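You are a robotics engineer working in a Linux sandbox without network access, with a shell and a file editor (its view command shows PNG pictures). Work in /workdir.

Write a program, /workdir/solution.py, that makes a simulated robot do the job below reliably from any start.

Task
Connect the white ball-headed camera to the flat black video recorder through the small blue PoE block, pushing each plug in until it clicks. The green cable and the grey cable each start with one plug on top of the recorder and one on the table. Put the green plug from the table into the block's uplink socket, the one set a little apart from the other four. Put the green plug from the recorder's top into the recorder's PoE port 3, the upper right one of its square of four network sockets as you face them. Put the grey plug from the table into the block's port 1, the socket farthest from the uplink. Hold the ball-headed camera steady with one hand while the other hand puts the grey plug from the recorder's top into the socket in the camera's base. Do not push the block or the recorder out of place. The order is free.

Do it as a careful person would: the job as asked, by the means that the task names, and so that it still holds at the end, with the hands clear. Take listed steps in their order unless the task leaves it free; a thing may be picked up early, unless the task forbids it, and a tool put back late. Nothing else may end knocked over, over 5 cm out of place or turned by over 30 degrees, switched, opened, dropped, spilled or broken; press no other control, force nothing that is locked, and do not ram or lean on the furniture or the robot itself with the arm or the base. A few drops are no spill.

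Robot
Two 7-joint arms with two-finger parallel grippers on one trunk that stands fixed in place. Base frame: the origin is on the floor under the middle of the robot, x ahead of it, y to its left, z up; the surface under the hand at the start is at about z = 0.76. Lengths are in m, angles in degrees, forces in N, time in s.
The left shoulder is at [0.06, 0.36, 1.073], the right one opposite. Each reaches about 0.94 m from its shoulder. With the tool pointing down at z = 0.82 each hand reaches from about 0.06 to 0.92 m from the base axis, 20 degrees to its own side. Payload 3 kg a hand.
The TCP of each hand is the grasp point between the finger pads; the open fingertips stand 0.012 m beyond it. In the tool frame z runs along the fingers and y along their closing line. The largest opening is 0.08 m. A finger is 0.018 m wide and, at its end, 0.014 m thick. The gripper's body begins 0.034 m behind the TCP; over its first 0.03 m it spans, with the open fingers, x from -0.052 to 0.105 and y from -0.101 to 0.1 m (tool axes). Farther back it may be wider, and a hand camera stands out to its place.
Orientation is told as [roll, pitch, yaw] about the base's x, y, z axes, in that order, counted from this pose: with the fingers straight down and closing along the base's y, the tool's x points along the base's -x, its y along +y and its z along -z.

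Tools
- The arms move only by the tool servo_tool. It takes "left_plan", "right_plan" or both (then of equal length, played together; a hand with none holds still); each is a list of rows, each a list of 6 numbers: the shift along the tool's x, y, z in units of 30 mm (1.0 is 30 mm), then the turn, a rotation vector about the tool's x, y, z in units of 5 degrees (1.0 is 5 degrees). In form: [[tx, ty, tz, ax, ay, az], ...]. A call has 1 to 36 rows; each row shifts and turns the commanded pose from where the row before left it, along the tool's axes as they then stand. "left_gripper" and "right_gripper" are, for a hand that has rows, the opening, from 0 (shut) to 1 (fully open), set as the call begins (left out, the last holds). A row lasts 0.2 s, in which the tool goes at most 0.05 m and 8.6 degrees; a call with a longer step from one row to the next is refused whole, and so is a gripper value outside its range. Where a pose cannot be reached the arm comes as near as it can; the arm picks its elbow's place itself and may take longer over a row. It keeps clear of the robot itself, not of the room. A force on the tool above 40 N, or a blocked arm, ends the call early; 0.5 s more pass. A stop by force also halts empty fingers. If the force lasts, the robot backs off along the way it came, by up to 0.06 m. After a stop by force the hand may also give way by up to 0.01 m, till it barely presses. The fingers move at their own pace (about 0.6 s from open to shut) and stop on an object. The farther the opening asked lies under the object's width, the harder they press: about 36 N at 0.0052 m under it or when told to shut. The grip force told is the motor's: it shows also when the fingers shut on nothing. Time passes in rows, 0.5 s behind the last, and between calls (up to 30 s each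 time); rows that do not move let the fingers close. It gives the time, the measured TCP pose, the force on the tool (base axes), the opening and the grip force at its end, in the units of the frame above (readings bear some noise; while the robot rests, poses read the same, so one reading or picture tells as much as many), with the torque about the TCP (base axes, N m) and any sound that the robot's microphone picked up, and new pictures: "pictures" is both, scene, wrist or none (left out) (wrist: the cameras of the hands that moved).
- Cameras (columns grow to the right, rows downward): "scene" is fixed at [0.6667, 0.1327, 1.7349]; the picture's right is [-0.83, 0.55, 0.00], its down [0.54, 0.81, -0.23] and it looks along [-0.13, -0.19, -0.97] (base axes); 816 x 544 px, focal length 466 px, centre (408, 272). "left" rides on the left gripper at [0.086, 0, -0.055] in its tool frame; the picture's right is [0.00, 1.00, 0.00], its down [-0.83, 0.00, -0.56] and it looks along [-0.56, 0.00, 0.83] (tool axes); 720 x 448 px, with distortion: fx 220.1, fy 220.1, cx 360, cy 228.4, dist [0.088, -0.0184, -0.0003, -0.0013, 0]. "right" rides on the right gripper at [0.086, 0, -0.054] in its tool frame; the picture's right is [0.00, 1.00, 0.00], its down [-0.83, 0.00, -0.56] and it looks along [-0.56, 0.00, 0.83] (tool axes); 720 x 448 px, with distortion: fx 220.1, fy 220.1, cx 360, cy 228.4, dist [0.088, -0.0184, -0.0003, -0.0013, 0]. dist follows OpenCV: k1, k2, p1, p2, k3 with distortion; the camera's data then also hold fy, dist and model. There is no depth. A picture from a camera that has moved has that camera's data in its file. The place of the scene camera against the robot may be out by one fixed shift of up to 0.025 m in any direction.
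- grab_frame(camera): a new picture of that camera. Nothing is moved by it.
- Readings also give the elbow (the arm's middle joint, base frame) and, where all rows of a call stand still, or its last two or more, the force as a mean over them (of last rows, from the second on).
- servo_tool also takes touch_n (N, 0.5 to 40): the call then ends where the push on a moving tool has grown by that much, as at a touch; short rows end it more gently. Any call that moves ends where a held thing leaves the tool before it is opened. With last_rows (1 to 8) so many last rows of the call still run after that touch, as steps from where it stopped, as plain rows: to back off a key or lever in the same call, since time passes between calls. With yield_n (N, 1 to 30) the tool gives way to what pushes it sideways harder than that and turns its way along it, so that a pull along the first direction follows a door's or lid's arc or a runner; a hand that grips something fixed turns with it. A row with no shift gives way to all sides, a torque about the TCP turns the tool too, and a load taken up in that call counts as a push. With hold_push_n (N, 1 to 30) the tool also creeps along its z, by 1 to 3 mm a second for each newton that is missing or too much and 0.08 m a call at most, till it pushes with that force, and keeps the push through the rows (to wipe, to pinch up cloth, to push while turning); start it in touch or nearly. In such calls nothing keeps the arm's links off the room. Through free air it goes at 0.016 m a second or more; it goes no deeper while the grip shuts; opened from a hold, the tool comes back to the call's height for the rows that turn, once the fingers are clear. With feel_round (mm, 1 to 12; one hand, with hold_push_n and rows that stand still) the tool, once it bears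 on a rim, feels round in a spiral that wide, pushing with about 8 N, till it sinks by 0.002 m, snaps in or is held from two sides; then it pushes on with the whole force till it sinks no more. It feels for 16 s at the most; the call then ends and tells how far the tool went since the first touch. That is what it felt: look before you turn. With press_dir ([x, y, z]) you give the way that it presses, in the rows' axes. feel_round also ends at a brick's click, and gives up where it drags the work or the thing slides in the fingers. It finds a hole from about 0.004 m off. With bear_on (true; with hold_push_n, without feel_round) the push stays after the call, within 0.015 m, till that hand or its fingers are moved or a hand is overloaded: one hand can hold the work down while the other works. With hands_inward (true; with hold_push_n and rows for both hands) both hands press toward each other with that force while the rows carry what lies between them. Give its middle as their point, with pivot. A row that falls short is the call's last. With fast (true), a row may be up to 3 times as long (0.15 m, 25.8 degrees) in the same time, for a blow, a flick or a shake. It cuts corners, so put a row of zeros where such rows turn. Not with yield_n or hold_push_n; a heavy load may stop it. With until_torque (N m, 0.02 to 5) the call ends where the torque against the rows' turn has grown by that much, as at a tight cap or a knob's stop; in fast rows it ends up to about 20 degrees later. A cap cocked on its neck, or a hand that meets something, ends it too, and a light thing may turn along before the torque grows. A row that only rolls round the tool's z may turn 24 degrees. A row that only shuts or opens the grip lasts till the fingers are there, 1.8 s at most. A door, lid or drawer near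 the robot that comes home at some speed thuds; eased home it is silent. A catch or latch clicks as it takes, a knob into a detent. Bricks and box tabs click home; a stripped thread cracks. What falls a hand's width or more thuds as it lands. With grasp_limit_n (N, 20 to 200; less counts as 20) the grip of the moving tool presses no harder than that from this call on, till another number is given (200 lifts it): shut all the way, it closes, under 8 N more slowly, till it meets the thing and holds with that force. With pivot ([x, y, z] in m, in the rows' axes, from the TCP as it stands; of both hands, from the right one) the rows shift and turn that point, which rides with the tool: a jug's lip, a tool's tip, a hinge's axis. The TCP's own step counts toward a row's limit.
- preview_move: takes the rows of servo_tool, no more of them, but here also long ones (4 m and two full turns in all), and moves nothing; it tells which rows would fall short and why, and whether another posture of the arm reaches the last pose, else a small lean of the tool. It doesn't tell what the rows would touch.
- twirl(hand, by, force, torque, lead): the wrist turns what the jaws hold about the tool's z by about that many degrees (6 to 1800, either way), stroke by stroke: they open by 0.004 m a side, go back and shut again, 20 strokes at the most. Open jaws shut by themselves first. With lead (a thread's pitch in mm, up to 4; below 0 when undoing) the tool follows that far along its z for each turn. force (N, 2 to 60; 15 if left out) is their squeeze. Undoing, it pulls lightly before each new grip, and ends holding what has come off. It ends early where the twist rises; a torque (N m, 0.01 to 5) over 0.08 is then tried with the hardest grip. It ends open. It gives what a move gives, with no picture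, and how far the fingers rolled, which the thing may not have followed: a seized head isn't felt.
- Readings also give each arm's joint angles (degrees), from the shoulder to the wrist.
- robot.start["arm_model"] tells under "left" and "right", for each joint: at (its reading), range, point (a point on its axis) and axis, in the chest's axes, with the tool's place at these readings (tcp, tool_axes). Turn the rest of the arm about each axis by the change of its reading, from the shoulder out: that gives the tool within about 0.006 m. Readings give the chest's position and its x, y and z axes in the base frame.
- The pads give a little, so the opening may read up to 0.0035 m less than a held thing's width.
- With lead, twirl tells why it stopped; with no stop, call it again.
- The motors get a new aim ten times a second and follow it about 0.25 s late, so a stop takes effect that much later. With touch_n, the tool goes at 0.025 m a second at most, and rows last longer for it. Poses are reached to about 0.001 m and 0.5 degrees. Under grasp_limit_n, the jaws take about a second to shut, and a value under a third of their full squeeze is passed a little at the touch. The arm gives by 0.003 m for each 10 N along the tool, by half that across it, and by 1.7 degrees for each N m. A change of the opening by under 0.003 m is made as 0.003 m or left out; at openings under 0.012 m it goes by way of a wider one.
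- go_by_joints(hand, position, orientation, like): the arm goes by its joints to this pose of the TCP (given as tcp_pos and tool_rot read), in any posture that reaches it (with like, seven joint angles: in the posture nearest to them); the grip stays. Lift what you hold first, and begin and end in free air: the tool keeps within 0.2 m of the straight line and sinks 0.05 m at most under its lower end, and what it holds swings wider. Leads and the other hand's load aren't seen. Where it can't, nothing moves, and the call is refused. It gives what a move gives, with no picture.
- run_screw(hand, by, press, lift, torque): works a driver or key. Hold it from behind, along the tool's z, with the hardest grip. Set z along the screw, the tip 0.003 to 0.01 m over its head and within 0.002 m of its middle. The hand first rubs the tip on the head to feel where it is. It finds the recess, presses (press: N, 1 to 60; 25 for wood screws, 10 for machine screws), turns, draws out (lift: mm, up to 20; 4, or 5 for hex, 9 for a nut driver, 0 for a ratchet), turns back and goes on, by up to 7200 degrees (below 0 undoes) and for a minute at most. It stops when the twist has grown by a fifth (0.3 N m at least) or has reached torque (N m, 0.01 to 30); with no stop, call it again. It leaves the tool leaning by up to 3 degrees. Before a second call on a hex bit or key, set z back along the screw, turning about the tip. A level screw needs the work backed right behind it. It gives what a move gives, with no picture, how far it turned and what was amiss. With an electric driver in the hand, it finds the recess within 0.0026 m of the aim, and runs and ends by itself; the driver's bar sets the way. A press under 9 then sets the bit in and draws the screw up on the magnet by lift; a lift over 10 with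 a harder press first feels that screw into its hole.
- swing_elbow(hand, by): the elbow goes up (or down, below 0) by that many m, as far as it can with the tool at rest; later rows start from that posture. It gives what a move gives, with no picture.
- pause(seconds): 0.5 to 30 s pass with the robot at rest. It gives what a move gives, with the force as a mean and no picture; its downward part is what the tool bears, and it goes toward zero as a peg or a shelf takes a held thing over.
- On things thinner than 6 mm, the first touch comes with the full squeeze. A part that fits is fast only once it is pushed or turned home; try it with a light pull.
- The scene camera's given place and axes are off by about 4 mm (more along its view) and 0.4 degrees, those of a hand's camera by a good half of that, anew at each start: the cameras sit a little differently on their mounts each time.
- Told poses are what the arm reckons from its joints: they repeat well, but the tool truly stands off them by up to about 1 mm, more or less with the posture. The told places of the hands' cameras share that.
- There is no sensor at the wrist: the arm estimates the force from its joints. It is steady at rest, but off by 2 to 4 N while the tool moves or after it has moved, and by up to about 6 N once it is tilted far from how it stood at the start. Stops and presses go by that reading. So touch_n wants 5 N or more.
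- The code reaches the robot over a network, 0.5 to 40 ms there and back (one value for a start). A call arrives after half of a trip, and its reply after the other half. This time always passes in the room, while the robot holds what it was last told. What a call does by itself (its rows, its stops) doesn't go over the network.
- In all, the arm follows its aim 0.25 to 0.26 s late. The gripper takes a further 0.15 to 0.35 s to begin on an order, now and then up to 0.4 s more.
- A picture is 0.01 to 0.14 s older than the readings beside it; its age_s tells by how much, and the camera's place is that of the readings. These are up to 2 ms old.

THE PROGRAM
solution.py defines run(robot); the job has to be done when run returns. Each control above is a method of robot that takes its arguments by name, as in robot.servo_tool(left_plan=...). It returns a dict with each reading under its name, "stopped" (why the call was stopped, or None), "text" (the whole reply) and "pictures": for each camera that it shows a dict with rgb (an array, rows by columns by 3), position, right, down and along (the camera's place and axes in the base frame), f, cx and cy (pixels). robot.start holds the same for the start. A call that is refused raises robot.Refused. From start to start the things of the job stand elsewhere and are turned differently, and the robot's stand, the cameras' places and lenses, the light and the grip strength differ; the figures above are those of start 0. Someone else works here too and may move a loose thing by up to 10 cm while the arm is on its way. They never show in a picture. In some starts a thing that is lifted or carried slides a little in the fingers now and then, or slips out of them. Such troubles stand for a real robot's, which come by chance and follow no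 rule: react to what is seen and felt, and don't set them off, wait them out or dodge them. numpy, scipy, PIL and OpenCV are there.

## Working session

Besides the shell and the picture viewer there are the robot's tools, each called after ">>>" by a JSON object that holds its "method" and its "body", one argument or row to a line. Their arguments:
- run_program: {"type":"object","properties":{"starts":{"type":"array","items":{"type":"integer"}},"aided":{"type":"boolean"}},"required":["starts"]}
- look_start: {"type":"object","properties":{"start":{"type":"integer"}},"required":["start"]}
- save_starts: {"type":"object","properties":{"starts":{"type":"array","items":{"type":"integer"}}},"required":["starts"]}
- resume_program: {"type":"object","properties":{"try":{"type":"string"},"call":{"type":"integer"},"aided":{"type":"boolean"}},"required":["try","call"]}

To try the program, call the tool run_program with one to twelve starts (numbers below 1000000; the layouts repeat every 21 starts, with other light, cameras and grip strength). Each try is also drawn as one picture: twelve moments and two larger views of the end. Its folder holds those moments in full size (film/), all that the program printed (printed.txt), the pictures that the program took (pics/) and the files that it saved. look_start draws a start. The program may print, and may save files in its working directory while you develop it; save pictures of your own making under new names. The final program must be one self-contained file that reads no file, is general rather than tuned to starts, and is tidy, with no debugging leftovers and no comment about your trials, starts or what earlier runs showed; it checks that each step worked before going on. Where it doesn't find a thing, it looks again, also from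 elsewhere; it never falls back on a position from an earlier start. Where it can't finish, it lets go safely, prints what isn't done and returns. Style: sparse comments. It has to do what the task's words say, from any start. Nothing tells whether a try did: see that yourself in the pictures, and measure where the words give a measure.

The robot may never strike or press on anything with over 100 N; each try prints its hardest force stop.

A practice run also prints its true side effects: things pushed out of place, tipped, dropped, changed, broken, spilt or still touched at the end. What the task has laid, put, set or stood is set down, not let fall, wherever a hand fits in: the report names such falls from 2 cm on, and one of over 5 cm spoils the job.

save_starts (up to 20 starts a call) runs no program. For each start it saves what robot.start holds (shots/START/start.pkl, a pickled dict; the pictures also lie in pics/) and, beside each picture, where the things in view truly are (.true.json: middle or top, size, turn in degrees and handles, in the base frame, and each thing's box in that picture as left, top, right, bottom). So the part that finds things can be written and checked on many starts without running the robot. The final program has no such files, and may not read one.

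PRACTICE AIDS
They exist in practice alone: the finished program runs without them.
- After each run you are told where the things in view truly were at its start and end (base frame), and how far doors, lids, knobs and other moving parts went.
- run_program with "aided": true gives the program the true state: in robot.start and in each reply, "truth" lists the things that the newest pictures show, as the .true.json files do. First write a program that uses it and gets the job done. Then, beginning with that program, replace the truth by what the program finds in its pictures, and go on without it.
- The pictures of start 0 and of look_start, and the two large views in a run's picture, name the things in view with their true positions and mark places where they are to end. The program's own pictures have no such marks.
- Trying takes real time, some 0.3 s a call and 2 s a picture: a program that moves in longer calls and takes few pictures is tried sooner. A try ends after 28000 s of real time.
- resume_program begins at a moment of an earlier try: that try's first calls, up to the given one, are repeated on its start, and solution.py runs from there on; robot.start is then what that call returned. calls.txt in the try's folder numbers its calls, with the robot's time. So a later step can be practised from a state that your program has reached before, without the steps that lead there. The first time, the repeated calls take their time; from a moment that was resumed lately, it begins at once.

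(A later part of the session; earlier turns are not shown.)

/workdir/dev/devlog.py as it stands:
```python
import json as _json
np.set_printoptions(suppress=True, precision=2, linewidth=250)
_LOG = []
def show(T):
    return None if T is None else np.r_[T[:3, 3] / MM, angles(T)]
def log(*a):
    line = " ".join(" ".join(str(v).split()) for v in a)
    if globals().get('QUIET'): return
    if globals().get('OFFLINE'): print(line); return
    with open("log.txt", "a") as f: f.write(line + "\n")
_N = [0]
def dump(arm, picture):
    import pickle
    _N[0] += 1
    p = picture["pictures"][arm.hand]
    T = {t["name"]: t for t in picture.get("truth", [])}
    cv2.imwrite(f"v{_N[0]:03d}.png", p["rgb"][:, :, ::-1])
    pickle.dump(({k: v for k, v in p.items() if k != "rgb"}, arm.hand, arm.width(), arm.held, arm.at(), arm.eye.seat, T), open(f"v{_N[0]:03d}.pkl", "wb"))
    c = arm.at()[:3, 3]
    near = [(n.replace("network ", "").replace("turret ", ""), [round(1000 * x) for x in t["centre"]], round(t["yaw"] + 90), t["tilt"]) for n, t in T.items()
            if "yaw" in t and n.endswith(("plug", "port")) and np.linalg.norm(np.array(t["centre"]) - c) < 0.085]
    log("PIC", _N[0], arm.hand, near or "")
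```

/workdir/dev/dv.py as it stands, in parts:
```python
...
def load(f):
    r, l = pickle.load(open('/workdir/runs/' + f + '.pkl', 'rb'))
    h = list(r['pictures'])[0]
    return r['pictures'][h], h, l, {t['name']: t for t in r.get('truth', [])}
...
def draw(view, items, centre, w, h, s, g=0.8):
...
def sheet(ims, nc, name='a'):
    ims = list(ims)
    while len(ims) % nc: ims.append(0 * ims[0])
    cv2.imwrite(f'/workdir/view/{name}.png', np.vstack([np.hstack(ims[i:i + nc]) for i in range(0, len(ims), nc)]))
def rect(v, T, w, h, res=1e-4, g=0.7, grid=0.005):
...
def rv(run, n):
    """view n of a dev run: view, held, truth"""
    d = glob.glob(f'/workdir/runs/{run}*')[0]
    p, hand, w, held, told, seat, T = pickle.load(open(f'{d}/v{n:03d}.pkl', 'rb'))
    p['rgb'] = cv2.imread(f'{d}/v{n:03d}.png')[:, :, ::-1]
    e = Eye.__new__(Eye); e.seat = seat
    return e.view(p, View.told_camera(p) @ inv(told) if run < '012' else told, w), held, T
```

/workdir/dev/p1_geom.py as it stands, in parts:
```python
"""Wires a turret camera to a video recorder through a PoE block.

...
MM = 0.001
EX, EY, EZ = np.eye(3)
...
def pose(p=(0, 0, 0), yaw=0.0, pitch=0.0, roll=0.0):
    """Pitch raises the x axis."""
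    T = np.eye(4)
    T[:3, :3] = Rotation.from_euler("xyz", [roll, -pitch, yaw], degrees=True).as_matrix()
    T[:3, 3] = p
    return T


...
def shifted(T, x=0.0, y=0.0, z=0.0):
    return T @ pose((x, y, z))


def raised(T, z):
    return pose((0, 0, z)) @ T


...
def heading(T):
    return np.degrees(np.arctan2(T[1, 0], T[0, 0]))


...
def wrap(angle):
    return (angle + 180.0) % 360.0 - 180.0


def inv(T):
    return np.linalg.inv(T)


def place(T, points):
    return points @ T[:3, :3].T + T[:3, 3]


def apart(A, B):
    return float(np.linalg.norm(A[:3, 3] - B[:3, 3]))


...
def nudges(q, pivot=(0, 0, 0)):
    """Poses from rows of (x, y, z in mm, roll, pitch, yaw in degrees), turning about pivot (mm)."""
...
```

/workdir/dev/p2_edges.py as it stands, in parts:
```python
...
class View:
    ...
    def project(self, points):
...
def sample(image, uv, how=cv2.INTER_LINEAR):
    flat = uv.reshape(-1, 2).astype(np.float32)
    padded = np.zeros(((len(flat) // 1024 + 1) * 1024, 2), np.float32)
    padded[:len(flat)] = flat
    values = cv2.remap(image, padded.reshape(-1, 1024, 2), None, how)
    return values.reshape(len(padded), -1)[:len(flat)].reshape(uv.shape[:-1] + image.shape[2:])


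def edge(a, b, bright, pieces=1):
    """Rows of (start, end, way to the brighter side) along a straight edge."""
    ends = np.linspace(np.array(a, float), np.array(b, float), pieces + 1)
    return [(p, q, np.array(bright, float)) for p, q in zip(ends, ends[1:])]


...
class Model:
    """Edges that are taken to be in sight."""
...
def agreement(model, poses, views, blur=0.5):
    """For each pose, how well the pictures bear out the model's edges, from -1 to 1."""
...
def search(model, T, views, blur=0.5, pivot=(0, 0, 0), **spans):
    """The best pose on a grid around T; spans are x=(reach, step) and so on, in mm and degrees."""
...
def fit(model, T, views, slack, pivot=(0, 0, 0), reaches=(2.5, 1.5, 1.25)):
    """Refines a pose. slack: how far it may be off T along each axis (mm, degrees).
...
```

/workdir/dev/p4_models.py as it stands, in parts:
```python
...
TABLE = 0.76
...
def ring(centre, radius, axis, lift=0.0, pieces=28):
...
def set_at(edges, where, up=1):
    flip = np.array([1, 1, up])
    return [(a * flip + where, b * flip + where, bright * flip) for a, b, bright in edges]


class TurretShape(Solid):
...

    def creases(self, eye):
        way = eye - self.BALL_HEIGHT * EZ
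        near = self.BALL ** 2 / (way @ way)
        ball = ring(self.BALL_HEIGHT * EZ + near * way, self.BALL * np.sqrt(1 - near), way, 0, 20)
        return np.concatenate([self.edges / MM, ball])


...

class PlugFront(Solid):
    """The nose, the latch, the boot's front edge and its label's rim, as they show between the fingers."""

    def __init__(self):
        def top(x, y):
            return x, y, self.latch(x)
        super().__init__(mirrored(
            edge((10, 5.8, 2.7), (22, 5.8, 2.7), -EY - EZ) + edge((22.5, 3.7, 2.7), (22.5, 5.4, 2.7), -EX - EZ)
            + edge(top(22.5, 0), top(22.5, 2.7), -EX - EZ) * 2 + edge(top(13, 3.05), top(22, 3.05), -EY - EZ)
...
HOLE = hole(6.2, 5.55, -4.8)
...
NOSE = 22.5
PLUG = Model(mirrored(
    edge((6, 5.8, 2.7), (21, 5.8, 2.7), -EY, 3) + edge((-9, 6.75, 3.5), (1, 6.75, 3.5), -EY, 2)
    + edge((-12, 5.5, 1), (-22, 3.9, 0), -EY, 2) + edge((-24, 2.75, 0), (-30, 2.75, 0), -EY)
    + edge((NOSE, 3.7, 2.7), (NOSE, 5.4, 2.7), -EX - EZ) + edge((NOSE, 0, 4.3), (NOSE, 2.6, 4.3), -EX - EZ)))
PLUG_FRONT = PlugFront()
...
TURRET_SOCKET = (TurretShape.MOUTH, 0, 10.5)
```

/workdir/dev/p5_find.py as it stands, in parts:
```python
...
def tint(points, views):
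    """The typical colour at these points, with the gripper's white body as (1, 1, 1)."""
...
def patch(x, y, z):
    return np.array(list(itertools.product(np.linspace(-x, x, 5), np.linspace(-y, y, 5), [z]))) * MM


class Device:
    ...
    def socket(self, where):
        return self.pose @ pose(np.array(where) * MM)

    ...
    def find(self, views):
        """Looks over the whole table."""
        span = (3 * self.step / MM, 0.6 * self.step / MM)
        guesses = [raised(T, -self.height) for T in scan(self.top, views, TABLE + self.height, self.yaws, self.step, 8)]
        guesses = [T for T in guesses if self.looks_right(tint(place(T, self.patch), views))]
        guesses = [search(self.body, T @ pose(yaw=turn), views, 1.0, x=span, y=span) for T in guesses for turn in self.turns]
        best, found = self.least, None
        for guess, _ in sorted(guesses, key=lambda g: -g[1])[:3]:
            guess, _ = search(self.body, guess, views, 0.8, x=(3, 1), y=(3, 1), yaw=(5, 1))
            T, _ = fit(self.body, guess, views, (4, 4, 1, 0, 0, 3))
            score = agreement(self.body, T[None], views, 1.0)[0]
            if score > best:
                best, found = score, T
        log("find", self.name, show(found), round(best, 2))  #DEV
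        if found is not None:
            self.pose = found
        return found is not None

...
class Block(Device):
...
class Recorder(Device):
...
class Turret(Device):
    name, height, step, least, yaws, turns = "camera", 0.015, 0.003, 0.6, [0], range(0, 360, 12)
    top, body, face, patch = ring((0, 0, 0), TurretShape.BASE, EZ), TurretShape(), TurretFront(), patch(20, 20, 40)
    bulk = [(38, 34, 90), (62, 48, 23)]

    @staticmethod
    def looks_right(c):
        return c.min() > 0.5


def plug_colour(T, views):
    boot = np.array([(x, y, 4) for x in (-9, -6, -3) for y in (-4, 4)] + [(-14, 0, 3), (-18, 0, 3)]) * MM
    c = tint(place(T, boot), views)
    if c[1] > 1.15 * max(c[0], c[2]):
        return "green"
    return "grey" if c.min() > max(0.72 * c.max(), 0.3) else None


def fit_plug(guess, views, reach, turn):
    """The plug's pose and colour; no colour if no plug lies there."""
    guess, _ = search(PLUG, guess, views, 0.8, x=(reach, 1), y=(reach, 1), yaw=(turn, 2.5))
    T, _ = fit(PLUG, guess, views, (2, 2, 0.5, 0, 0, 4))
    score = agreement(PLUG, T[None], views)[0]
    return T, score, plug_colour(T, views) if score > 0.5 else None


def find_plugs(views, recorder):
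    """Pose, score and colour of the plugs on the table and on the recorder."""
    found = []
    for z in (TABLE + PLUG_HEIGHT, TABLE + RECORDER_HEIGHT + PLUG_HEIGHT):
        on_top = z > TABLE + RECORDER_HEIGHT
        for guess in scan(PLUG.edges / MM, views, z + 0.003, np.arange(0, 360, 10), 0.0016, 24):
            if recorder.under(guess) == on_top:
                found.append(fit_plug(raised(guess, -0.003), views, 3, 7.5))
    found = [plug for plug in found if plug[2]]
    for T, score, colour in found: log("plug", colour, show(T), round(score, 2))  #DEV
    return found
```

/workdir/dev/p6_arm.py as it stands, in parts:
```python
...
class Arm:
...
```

```bash
cd /workdir; grep -n -B12 -A14 -m1 TROUBLE runs/016_start29/log.txt | cut -c1-200; echo;  grep -B16 -m1 TROUBLE runs/016_start25/log.txt | grep -v "^go" | cut -c1-200; grep -B6 "not where" runs/016_start25/log.txt | cut -c1-200
```

```text
217-PIC 32 right 
218-hold [627.37 -18.71 760.66 -52.94 -0. -0. ] 1.0 20
219-go right 168.9 [629.29 -41.43 853.45 127.06 20. -15. ] err [ 0.21 -0.37 -0.15] 0.2 F [-0.2 -0.8 -0.4] 0.0799 0.1    
220-go right 171.5 [629.58 -24.65 817.14 127.06 20. -15. ] err [-0.08 -0.25 0.16] 0.2 F [-0.9 -1.5 -0.2] 0.0799 0.1    
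221-go right 173.0 [629.6 -24.63 817.13 127.11 20.03 -15.02] err [ 0.3 -0.17 0.07] 0.3 F [-1.8 -2.4 1.5] 0.0688 28.8    
222-go left 174.5 [537.93 58.47 818.29 -52.58 21.27 -0.21] err [ 0.07 -0.27 0.31] 0.2 F [1.3 1.3 1.3] 0.0126 29.1    
223-PIC 33 left [('first grey plug', [543, 51, 808], -53, 90)]
224-held [-0.01 -0.08 -0.12 -0.03 0.43 0. ] nose [-0.01 -0.1 0.05] 0.49 0.88
225-go left 176.7 [577.94 88.58 818.48 -52.55 20.84 -0.2 ] err [-0.54 0.32 -0.18] 0.3 F [-0.7 -2. -0.8] 0.0126 28.8    
226-PIC 34 left [('first grey plug', [583, 81, 808], -53, 90), ('camera port', [613, 33, 771], -74, 90)]
227-held [-0. 0.18 -0.02 -0.07 -0.28 0. ] nose [-0. 0.16 -0.13] 0.62 0.88
228-track camera [589.74 30.19 773.05 -51.73 0.06 -0.04] 0.39 2
229:TROUBLE the camera is no longer where it was
230-go right 178.4 [629.6 -24.63 817.13 127.11 20.03 -15.02] err [0.3 0.03 0.17] 0.3 F [-1.5 -1. 0.3] 0.0799 0.0    
231-go right 179.9 [629.17 -49.84 871.57 127.11 20.03 -15.02] err [ 0.03 -0.16 -0.57] 0.2 F [-0.2 -2.1 -2.8] 0.0799 0.1    
232-go right 182.8 [ 647.25 -293.79 930. 127.11 20.03 -15.02] err [-0.45 -0.21 -0.3 ] 0.0 F [-0.6 -0.5 -4. ] 0.0799 0.0    
233-go left 187.9 [ 661.38 -230.08 847.97 -0.14 20.92 -0. ] err [-5.08 22.98 30.93] 6.7 F [-9.5 15.7 -0.7] 0.0126 28.8   SHORT 
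234-go left 189.6 [ 656.3 -207.1 878.9 -5.3 22.8 -2.4] err [-0.5 0.5 -0.2] 0.3 F [-9. 15.1 -0.6] 0.0234 0.1    
235-go left 190.3 [ 656.3 -207.1 928.9 -5.3 22.8 -2.4] err [ -0.5 0.5 -50.2] 0.3 F [-9. 15.1 -0.6] 0.0234 0.1   SHORT 
236-go left 191.7 [ 620. 210. 1000. 0. -8. 0.] err [ 35.4 -417.4 -121.2] 31.1 F [-9.8 15.8 -1.4] 0.0796 0.0   SHORT 
237-TROUBLE the left hand was stopped on its way
238-go left 193.8 [ 655.4 -207.4 878.8 -4.8 22.6 -2.6] err [ 0.4 -0.5 -0.1] 0.3 F [-10.8 15.8 -2.3] 0.0241 0.1    
239-go left 194.5 [ 655.4 -207.4 928.8 -4.8 22.6 -2.6] err [ 0.4 -0.5 -50.1] 0.3 F [-10.8 15.9 -2.3] 0.0241 0.1   SHORT 
240-go left 195.8 [ 620. 210. 1000. 0. -8. 0.] err [ 35.4 -417.8 -121.4] 31.3 F [-10.9 15.8 -2.1] 0.0799 0.0   SHORT 
241-TROUBLE the left hand was stopped on its way
242-go left 197.9 [ 655.4 -207.8 878.6 -4.7 22.8 -2.7] err [0. 0.2 0.3] 0.4 F [-10.4 15. -2.6] 0.0238 0.1    
243-go left 198.7 [ 655.4 -207.8 928.6 -4.7 22.8 -2.7] err [ 0. 0.2 -49.6] 0.4 F [-10.4 15.2 -2.6] 0.0238 0.1   SHORT 

PIC 13 left [('second grey plug', [790, 290, 765], 0, 89)]
pick [789.28 290.46 765.78 -0.43 -0. 0. ] 0.89 grey
PIC 14 left [('second grey plug', [790, 291, 765], 0, 90)]
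held [-0. -0.05 -0.35 -0.02 0.35 0. ] nose [-0. -0.05 -0.21] 0.74 1.0
PIC 15 left [('second grey plug', [887, 271, 814], -1, 93)]
held [ 0.04 0.22 -0.09 0.03 2.69 -0. ] nose [0.01 0.23 0.96] 0.7 1.0
PIC 16 left [('second grey plug', [888, 320, 814], -1, 90)]
held [-0. -0.36 0.02 0.01 0.26 0. ] nose [-0. -0.36 0.13] 0.73 0.93
track PoE block [936.17 298.07 773.79 -0.6 -0.01 0.08] 0.9 2
grip 17.6 4.4 -1.8
TROUBLE the plug has slid in the fingers
plug green [ 967.52 -167.29 811.71 47.29 -0. 0. ] 0.64
connect the grey plug from the recorder in the camera right 20
go left 139.4 [ 450. 420. 1000. 0. -0. 0.] err [ 0.1 -0.2 0.5] 0.2 F [ 0.8 0.2 -1.8] 0.0795 0.1    
go right 143.3 [827.92 -74.9 847.35 12.68 20. 0. ] err [-0.02 -0.6 -0.65] 0.3 F [ 0.1 -0.6 1. ] 0.0479 0.0    
PIC 26 right 
pick [837.3 -72.83 765.44 12.88 -0. -0. ] 0.4 None
TROUBLE the plug is not where it seemed to be
--
plug green [ 967.22 -168.57 811.68 46.64 -0. 0. ] 0.63
connect the grey plug from the recorder in the camera right 20
go left 207.1 [ 450. 420. 1000. 0. -0. 0.] err [-0.5 -0.4 -0.4] 0.2 F [ 0.1 -0.3 -1.7] 0.0801 0.0    
go right 211.5 [830.62 -74.84 847.21 13.07 20. 0. ] err [0.28 0.04 0.19] 0.2 F [ 0.3 -0.7 0.6] 0.0476 0.0    
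PIC 39 right 
pick [833.96 -73.33 765.36 11.16 -0. -0. ] 0.39 None
TROUBLE the plug is not where it seemed to be
```

```bash
cd /workdir; cat > dev/t_surv.py <<'EOF'
exec(open('/workdir/dev/dv.py').read())
QUIET=True
import multiprocessing as mp, os
cv2.setNumThreads(1)
def surveys(*runs):
    out=[]
    for d in sorted(sum([glob.glob(f'/workdir/runs/{r}*') for r in runs],[])):
        L=open(d+'/log.txt').read().splitlines()
        for a,b in zip(L,L[1:]):
            if a.startswith('PIC') and b.startswith('PIC') and 'left' in a and 'right' in b: out.append((d.split('/')[-1],int(a.split()[1])))
    return out
def load_survey(run,n):
    (a,_,T),(b,_,U)=rv(run+'/',n) if 0 else rv(run,n),rv(run,n+1)
    T=dict(T); T.update(U)
    return [a,b],T
def true_plugs(T):
    return {n:t for n,t in T.items() if n.endswith('network plug') and ('green' in n or 'grey' in n)}
EOF
sed -i "s|d = glob.glob(f'/workdir/runs/{run}\*')\[0\]|d = sorted(glob.glob(f'/workdir/runs/{run}*'))[0]|" dev/dv.py
cat > dev/t_b.py <<'EOF'
exec(open('/workdir/dev/t_surv.py').read())
def one(a):
    views,T=load_survey(*a)
    D=[Block(),Recorder(),Turret()]
    ok=[d.find(views) for d in D]
    P=find_plugs(views,D[1]) if ok[1] else []
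    return a,[d.pose for d in D],P,T
S=surveys('016')
with mp.Pool(2) as p: R=p.map(one,S)
pickle.dump(R,open('/tmp/surv.pkl','wb'))
EOF
time python3 dev/t_b.py
cat > dev/t_c.py <<'EOF'
exec(open('/workdir/dev/t_surv.py').read())
R=pickle.load(open('/tmp/surv.pkl','rb'))
tr=[];fa=[]
for a,D,P,T in R:
    tp=true_plugs(T); miss=[]
    for n,t in tp.items():
        seated=t['centre'][2]>0.768 and t['centre'][2]<0.8
        c=[(s,Q,col) for Q,s,col in P if np.linalg.norm(Q[:3,3]-t['centre'])<0.008 and abs(wrap(heading(Q)-t['yaw']-90))<15]
        if seated: continue
        if not c or c[0][2] not in n: miss.append(n[:-13])
        else: tr.append((c[0][0],a,c[0][1],n))
    for Q,s,col in P:
        if all(np.linalg.norm(Q[:3,3]-t['centre'])>0.02 for t in tp.values()): fa.append((s,a,Q,col))
    t=T['turret camera']; e=wrap(heading(D[2])-t['yaw']-90) if D[2] is not None else 999
    if miss or abs(e)>3 or any(d is None for d in D): print(a,miss,'turret yaw err',round(e,1),[d is None for d in D])
print(len(R),len(tr),len(fa),np.percentile([t[0] for t in tr],[0,5,25,50]),np.percentile([t[0] for t in fa],[50,75,95,100]))
tr.sort(key=lambda x:x[0]); fa.sort(key=lambda x:-x[0])
ims=[]
for s,a,Q,n in tr[:12]+tr[-4:]+fa[:48:2]:
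    views,_=load_survey(*a); v=min(views,key=lambda v:np.linalg.norm(v.camera[:3,3]-Q[:3,3]))
    im=rect(v,raised(Q,0.003),0.1,0.04,res=0.1/320,grid=0).copy(); cv2.putText(im,'%.2f %s %s'%(s,n[:12],a[0][9:]),(2,12),0,0.45,(0,255,255)); ims.append(im)
sheet(ims,4)
EOF
python3 dev/t_c.py
```

```text
('016_start29', 21) [] turret yaw err 20.7 [False, False, False]
('016_start29', 28) [] turret yaw err 20.1 [False, False, False]
43 111 573 [0.57 0.68 0.76 0.8 ] [0.6  0.68 0.72 0.77]
real	1m53.769s
user	3m16.677s
sys	0m6.153s
```

View /workdir/view/a.png

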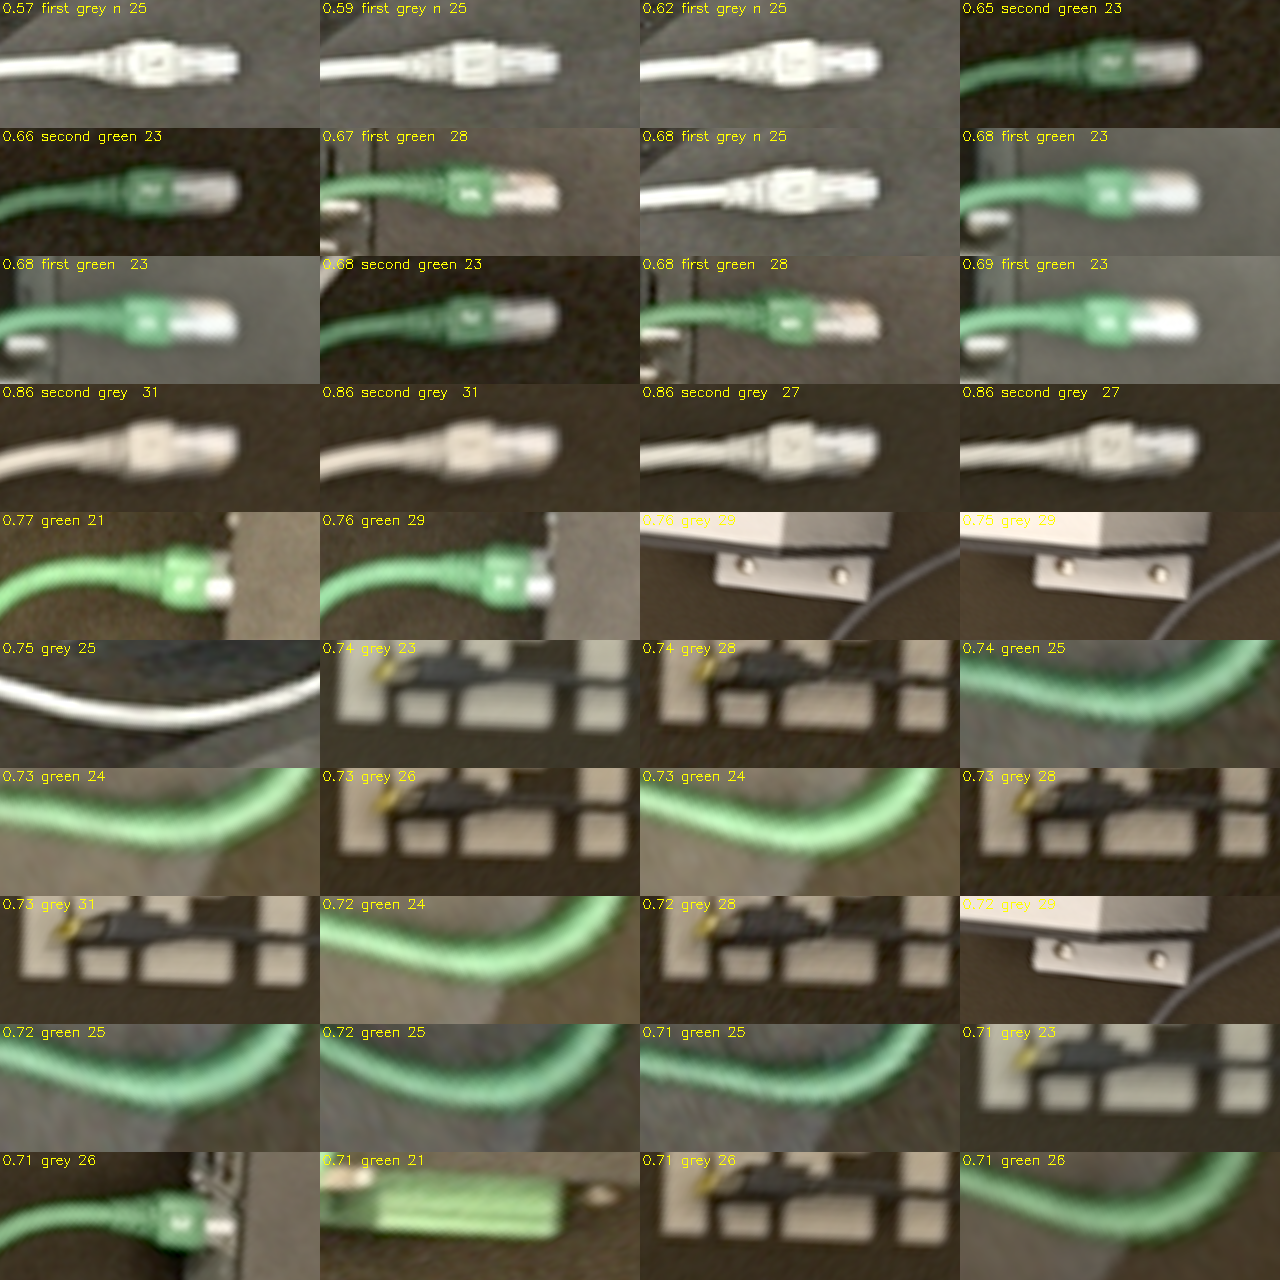

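```bash
cd /workdir; cat > dev/t_c.py <<'EOF'
exec(open('/workdir/dev/t_surv.py').read())
def likeness(T, views):
    x, y = np.meshgrid(np.arange(-30, 36.1, 1.5), np.arange(-12, 12.1, 1.0))
    half = np.interp(x, (-23, -12, -10, 2, 3), (2.8, 5.3, 6.7, 6.7, 6))
    shape = np.clip(np.minimum(half - abs(y), NOSE + 0.5 - x) / 3 + 0.5, 0, 1)
    view = min(views, key=lambda view: apart(view.camera, T))
    uv = view.project(place(T, np.dstack([x, y, 0 * x + 2]) * MM))
    free = sample(view.free, uv) > 0.99
    if free.mean() < 0.7: return 0, 0, 0
    rgb = np.sqrt(sample(view.rgb, uv)+10)
    r = np.corrcoef(shape[free], rgb[..., 1][free])[0, 1]
    nose = rgb[(x > 8) & (x < 20) & (abs(y) < 4)].mean(0); ahead = rgb[(x > 26) & (abs(y) < 6)].mean(0); side = rgb[(x>0)&(abs(y) > 9)].mean(0)
    return r, (nose-ahead)[0]/max((nose-side)[1],0.3), nose[1]/nose[0]
R=pickle.load(open('/tmp/surv.pkl','rb'))
tr=[];fa=[]
for a,D,P,T in R:
    tp=true_plugs(T); views,_=load_survey(*a)
    for Q,s,col in P:
        d=[(np.linalg.norm(Q[:3,3]-t['centre']),abs(wrap(heading(Q)-t['yaw']-90)),0.768<t['centre'][2]<0.8) for t in tp.values()]
        e=min(d)
        if e[0]<0.025 and e[2]: continue
        (tr if e[0]<0.008 and e[1]<15 else fa).append((likeness(Q,views)+(s,),a,Q,col))
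A=np.array([t[0] for t in tr]); B=np.array([t[0] for t in fa])
print(np.percentile(A,[0,2,10,50,100],axis=0)); print(np.percentile(B,[50,90,99,100],axis=0))
tr.sort(key=lambda x:x[0][0]); fa.sort(key=lambda x:-x[0][0])
ims=[]
for s,a,Q,n in tr[:4]+fa[:24:2]:
    views,_=load_survey(*a); v=min(views,key=lambda v:np.linalg.norm(v.camera[:3,3]-Q[:3,3]))
    im=rect(v,raised(Q,0.003),0.1,0.04,res=0.1/320,grid=0).copy(); cv2.putText(im,'%s %s %s'%(np.round(s,2),n[:12],a[0][9:]),(2,12),0,0.45,(0,255,255)); ims.append(im)
sheet(ims,4)
EOF
python3 dev/t_c.py
```

```text
[[0.82 0.84 0.97 0.57]
 [0.86 0.85 0.97 0.63]
 [0.9  0.9  0.97 0.69]
 [0.94 0.96 1.   0.8 ]
 [0.98 1.01 1.01 0.86]]
[[0.62 0.88 0.99 0.6 ]
 [0.71 1.52 1.22 0.71]
 [0.77 2.19 1.27 0.75]
 [0.79 3.34 1.3  0.77]]
```

View /workdir/view/a.png

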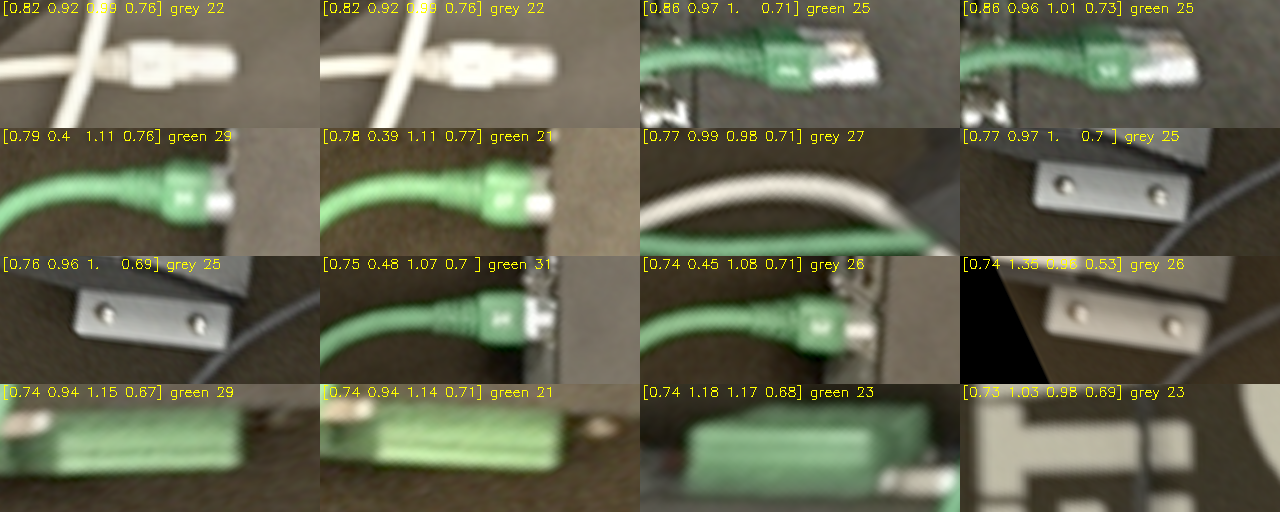

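```bash
cd /workdir; python3 - <<'EOF'
f='/workdir/dev/p5_find.py'; s=open(f).read()
a=s.index('def fit_plug('); b=s.index('def find_plugs(')
s=s[:a]+'''def plug_likeness(T, views):
    """The correlation of the nearest picture with a bright plug that ends in a white nose."""
    x, y = np.meshgrid(np.arange(-30, 36.1, 1.5), np.arange(-12, 12.1))
    half = np.interp(x, (-23, -12, -10, 2, 3), (2.8, 5.3, 6.7, 6.7, 6))
    shape = np.clip(np.minimum(half - abs(y), NOSE + 0.5 - x) / 3 + 0.5, 0, 1)
    view = min(views, key=lambda view: apart(view.camera, T))
    uv = view.project(place(T, np.dstack([x, y, np.full_like(x, 2)]) * MM))
    free = sample(view.free, uv) > 0.99
    nose = tint(place(shifted(T, 0.014), patch(5, 3, 3)), [view])
    if free.mean() < 0.7 or nose[1] > 1.2 * nose[0]:
        return 0.0
    return np.corrcoef(shape[free], np.sqrt(sample(view.rgb, uv)[free][:, 1] + 10))[0, 1]


def fit_plug(guess, views, reach, turn):
    """The plug's pose, likeness and colour; no colour if no plug lies there."""
    guess, _ = search(PLUG, guess, views, 0.8, x=(reach, 1), y=(reach, 1), yaw=(turn, 2.5))
    T, _ = fit(PLUG, guess, views, (2, 2, 0.5, 0, 0, 4))
    likeness = plug_likeness(T, views)
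    return T, likeness, plug_colour(T, views) if likeness > 0.7 else None


'''+s[b:]
open(f,'w').write(s)
EOF
cat > dev/t_c.py <<'EOF'
exec(open('/workdir/dev/t_surv.py').read())
R=pickle.load(open('/tmp/surv.pkl','rb'))
ims=[]
for a,D,P,T in R:
    if a in(('016_start29',21),('016_start29',1)):
        views,_=load_survey(*a); t=T['turret camera']
        print(show(D[2]),t['centre'],t['yaw']+90)
        G=pose(D[2][:3,3],t['yaw']+90); G,_=fit(Turret.body,G,views,(4,4,1,0,0,3))
        print(show(G),[agreement(Turret.body,X[None],views,1.0) for X in (D[2],G)])
        for v in views:
            c=v.project(raised(D[2],0.03)[:3,3]); ims+= [draw(v,[],c,110,110,3),draw(v,[(Turret.body,D[2],(0,0,255)),(Turret.body,G,(0,255,0))],c,110,110,3)]
sheet(ims,4)
# close looks
out=[]
for d in sorted(glob.glob('/workdir/runs/016*')):
    L=open(d+'/log.txt').read().splitlines()
    for a,b in zip(L,L[1:]):
        if a.startswith('PIC') and b.startswith('pick'):
            v,_,T=rv(d.split('/')[-1],int(a.split()[1])); q=[float(x) for x in b[b.index('[')+1:b.index(']')].split()]
            out.append(plug_likeness(pose(np.array(q[:3])*MM,q[3]),[v]))
print(np.sort(out))
EOF
python3 dev/t_c.py
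```

```text
[627.31 -19.28 761.47 -73.03  -0.     0.  ] [0.625, -0.01, 0.776] -73.0
[627.31 -19.26 761.53 -73.02  -0.     0.  ] [array([0.88]), array([0.88])]
[627.23 -19.37 760.66 -52.25  -0.     0.  ] [0.625, -0.01, 0.776] -73.0
[627.72 -19.18 761.91 -72.74  -0.    -0.  ] [array([0.7]), array([0.68])]
[0.46 0.46 0.84 0.85 0.85 0.86 0.87 0.87 0.88 0.89 0.9  0.9  0.9  0.91 0.91 0.91 0.92 0.93 0.94 0.94 0.94 0.94 0.94 0.94 0.95 0.95 0.96 0.96 0.96 0.96 0.96 0.96 0.96 0.96 0.96 0.96 0.96 0.97 0.97 0.97 0.98 0.98]
```

View /workdir/view/a.png

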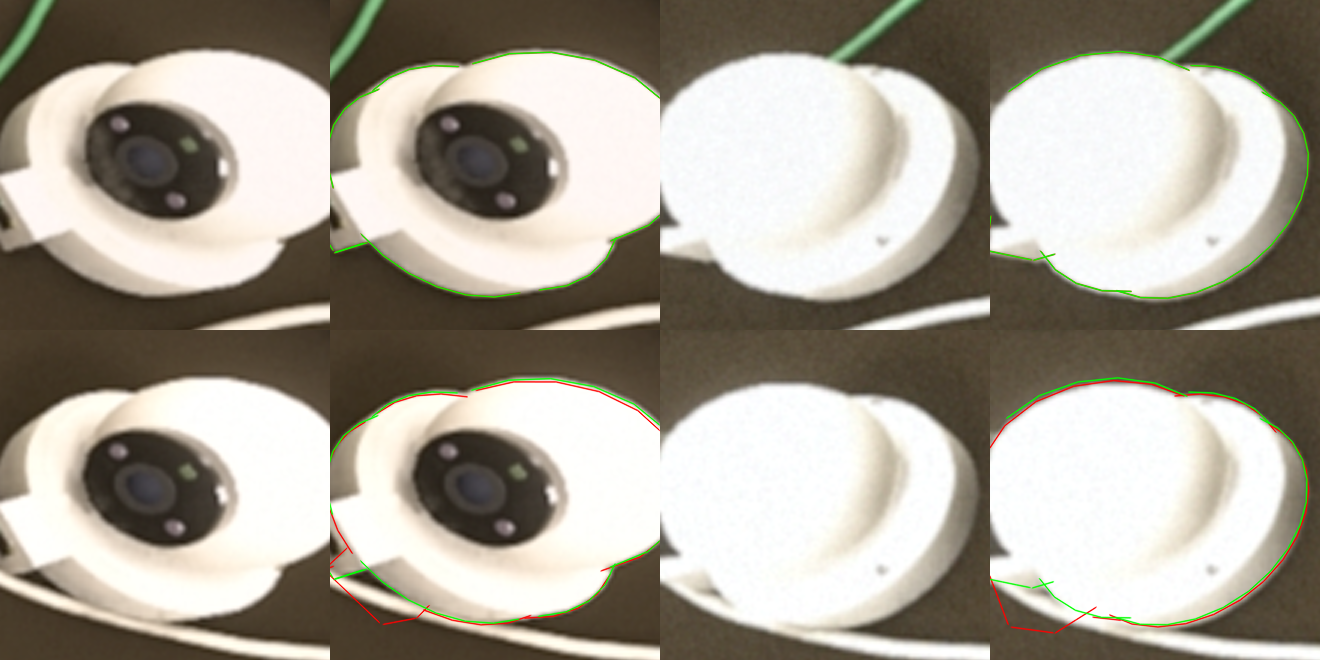

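```bash
cd /workdir; cat > dev/t_c.py <<'EOF'
exec(open('/workdir/dev/t_surv.py').read())
from scipy.optimize import minimize
R=pickle.load(open('/tmp/surv.pkl','rb'))
S=[]
for a,D,P,T in R:
    if a[1]==1:
        views,_=load_survey(*a)
        for v in views:
            e=place(inv(D[2]),v.camera[:3,3])/MM-[0,0,51.5]; n=np.array([-np.cos(.5),0,np.sin(.5)])
            if e@n/np.linalg.norm(e)>0.45: S.append((v,D[2]))
print(len(S))
def lens(p):
    n=np.array([-np.cos(np.radians(p[0])),0,np.sin(np.radians(p[0]))])
    return Model([(a,b,-c) for a,b,c in ring(p[1]*n+[0,0,51.5],p[2],n,0,12)])
def f(p,blur): return -np.mean([agreement(lens(p),T[None],[v],blur)[0] for v,T in S])
best=min(((f((a,d,r),1.5),(a,d,r)) for a in range(0,60,5) for d in (30,34,38) for r in (14,17,20)))
print(best); r=minimize(f,best[1],args=(0.8,),method='Nelder-Mead'); print(r.x,r.fun)
ims=[]
for v,T in S[:8]:
    ims.append(draw(v,[(lens(r.x),T,(0,0,255))],v.project(raised(T,0.04)[:3,3]),130,110,2.4))
sheet(ims,4)
EOF
python3 dev/t_c.py
```

```text
16
(np.float64(-0.5684736869260927), (20, 38, 20))
[17.38 36.04 21.64] -0.6692884610245794
```

View /workdir/view/a.png

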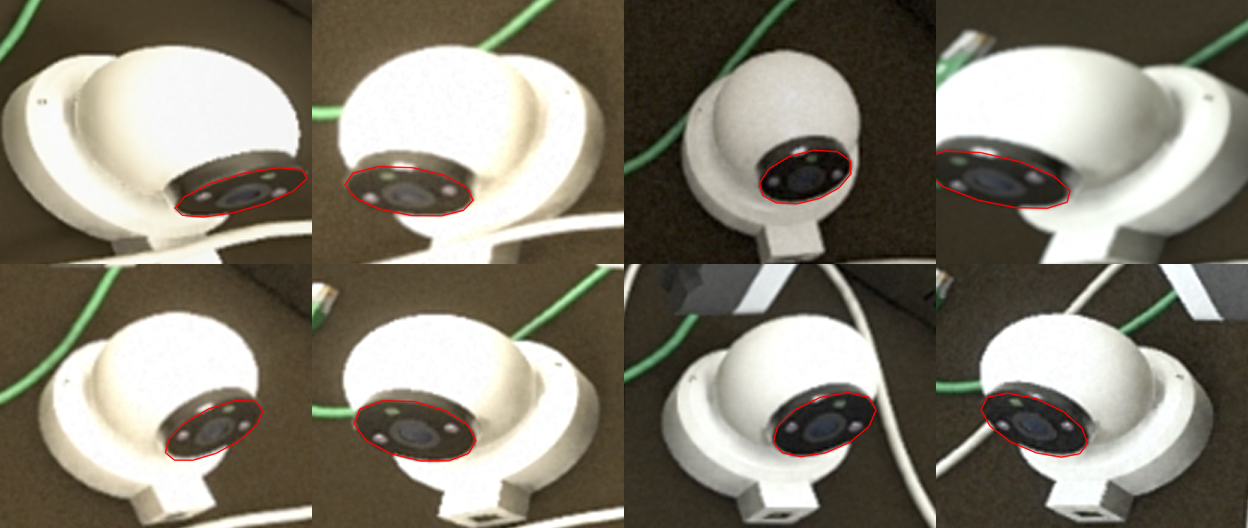

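```bash
cd /workdir; python3 - <<'EOF'
f='/workdir/dev/p4_models.py'; s=open(f).read()
a=s.index('    def creases(self, eye):\n        way = eye - self.BALL_HEIGHT'); b=s.index('class PlugFront')
s=s[:a].rstrip()+'''


class TurretBody(TurretShape):
    """The outline of base and ball, and the rim of the dark lens barrel."""
    CENTRE, AXIS = TurretShape.BALL_HEIGHT * EZ, np.array([-0.955, 0, 0.297])

    def creases(self, eye):
        way = eye - self.CENTRE
        near = self.BALL ** 2 / (way @ way)
        ball = ring(self.CENTRE + near * way, self.BALL * np.sqrt(1 - near), way, 0, 20)
        return np.concatenate([self.edges / MM, ball])

    def seen(self, T, view):
        way = place(inv(T), view.camera[:3, 3]) / MM - self.CENTRE
        way /= np.linalg.norm(way)
        lip, root = (np.array(ring(self.CENTRE + d * self.AXIS, 21.3, self.AXIS, 0, 16)) * [[1], [1], [-1]] for d in (36, 29.6))
        lip = lip[(lip[:, 2] @ way < 0) & (self.AXIS @ way > 0.2)]
        root = root[(root[:, 2] @ way > 0) & ((root[:, 0] - self.CENTRE) @ way > 0.25 * self.BALL)]
        return np.concatenate([super().seen(T, view), lip * MM, root * MM])


class TurretFront(TurretShape):
    """The base's outline together with the socket."""

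    def __init__(self):
        super().__init__()
        x, y, z = self.MOUTH, self.HOUSING, self.BASE_TOP
        self.marks = np.array(set_at(HOLE, TURRET_SOCKET) * 2 + edge((x, 1 - y, z), (x, y - 1, z), EZ, 4)) * MM

    def seen(self, T, view):
        return np.concatenate([super().seen(T, view), self.marks])


'''+s[b:]
open(f,'w').write(s)
f='/workdir/dev/p5_find.py'; s=open(f).read()
s=s.replace("EZ), TurretShape(), TurretFront()","EZ), TurretBody(), TurretFront()")
a=s.index('        best, found = self.least, None'); b=s.index('        log("find"')
s=s[:a]+'''        guesses = [(guess, 0.0) for guess, _ in sorted(guesses, key=lambda g: -g[1])[:3]]
        best, found = self.least, None
        for guess, trust in guesses + [(self.pose, 0.05)] * (self.pose is not None):
            guess = pose((*guess[:2, 3], TABLE), heading(guess))
            guess, _ = search(self.body, guess, views, 0.8, x=(3, 1), y=(3, 1), yaw=(5, 1))
            T, _ = fit(self.body, guess, views, (4, 4, 1, 0, 0, 3))
            score = agreement(self.body, T[None], views, 1.0)[0] + trust
            if score > best:
                best, found = score, T
'''+s[b:]
open(f,'w').write(s)
EOF
cat > dev/t_c.py <<'EOF'
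exec(open('/workdir/dev/t_surv.py').read())
def one(a):
    views,T=load_survey(*a); d=Turret(); t=T['turret camera']
    if not d.find(views): return a,None
    sc=[search(d.body,d.pose@pose(yaw=k),views,1.0,x=(2,1),y=(2,1))[1] for k in range(0,360,12)]
    return a,np.array([wrap(heading(d.pose)-t['yaw']-90),sc[0],max(sc[2:-1])])
S=surveys('016')
with mp.Pool(2) as p: R=p.map(one,S)
last=None
for a,r in R:
    if a[0]!=last: print('\n',a[0],end=' '); last=a[0]
    print(r,end=' ')
EOF
time python3 dev/t_c.py
```

```text
 016_start21 [-0.28  0.78  0.57] [-0.11  0.77  0.56] [-0.17  0.79  0.58] [-0.15  0.79  0.57] 
 016_start22 [-0.56  0.69  0.54] [-0.72  0.69  0.54] [-0.57  0.75  0.54] [-0.56  0.75  0.55] 
 016_start23 [0.39 0.84 0.59] [0.31 0.84 0.59] [0.53 0.78 0.57] [0.35 0.78 0.59] 
 016_start24 [0.68 0.84 0.57] [0.58 0.84 0.54] [0.71 0.74 0.54] [0.73 0.74 0.53] 
 016_start25 [-0.66  0.84  0.54] [-1.01  0.85  0.55] [-1.35  0.84  0.55] [-0.59  0.84  0.54] [-0.49  0.84  0.53] [-0.63  0.84  0.54] [-0.7   0.84  0.54] 
 016_start26 [0.24 0.77 0.6 ] [0.49 0.78 0.54] [0.79 0.81 0.56] [0.51 0.81 0.57] 
 016_start27 [-0.07  0.83  0.57] [-0.04  0.83  0.56] [0.05 0.83 0.57] [-0.16  0.82  0.56] 
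 016_start28 [0.19 0.84 0.58] [0.21 0.84 0.59] [0.11 0.85 0.58] [0.16 0.85 0.59] 
 016_start29 [-0.09  0.83  0.66] [0.02 0.83 0.66] [0.22 0.68 0.58] [0.11 0.68 0.58] 
 016_start31 [0.01 0.8  0.53] [-0.21  0.79  0.52] [-0.11  0.71  0.52] [0.01 0.71 0.53] 
real	0m18.045s
user	0m32.421s
sys	0m0.448s
```

```bash
cd /workdir; cat > dev/t_c.py <<'EOF'
exec(open('/workdir/dev/dv.py').read())
ims=[]
for n in (15,16,17):
    v,held,T=rv('016_start28',n); t=T['second grey network plug']
    if n==15: h0=held
    P=v.hand@h0
    G=pose(t['centre'],t['yaw']+90,t['tilt']-90)
    print(n,show(inv(P)@G))
    for p in range(0,31,5):
        g,s=search(PLUG_FRONT,P@nudges((0,0,0,0,p,0),Arm.GRIP_POINT)[0],[v],0.6,Arm.GRIP_POINT,y=(0.5,0.5),z=(4,0.5),pitch=(2,1))
        print('   ',p,show(inv(P)@g),round(s,2))
    c=v.project(P[:3,3])
    ims+=[draw(v,[],c,60,70,6),draw(v,[(PLUG_FRONT,G,(0,0,255))],c,60,70,6)]
sheet(ims[:4],4)
EOF
python3 dev/t_c.py | sed -n 9,16p
```

```text
16 [-0.59 -0.82 -3.75  0.17 22.5  -0.1 ]
    0 [ 0.   0.   3.5 -0.  -0.   0. ] 0.6
    5 [-0.15  0.    1.84  0.    5.    0.  ] 0.53
    10 [ 0.26  0.   -1.14 -0.   12.    0.  ] 0.59
    15 [ 0.53  0.   -1.45 -0.   14.    0.  ] 0.64
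    20 [ 1.17  0.   -2.52 -0.   18.    0.  ] 0.53
    25 [ 1.29  0.   -1.87 -0.   26.    0.  ] 0.07
    30 [ 1.5   0.5  -1.52 -0.   29.    0.  ] 0.06
```

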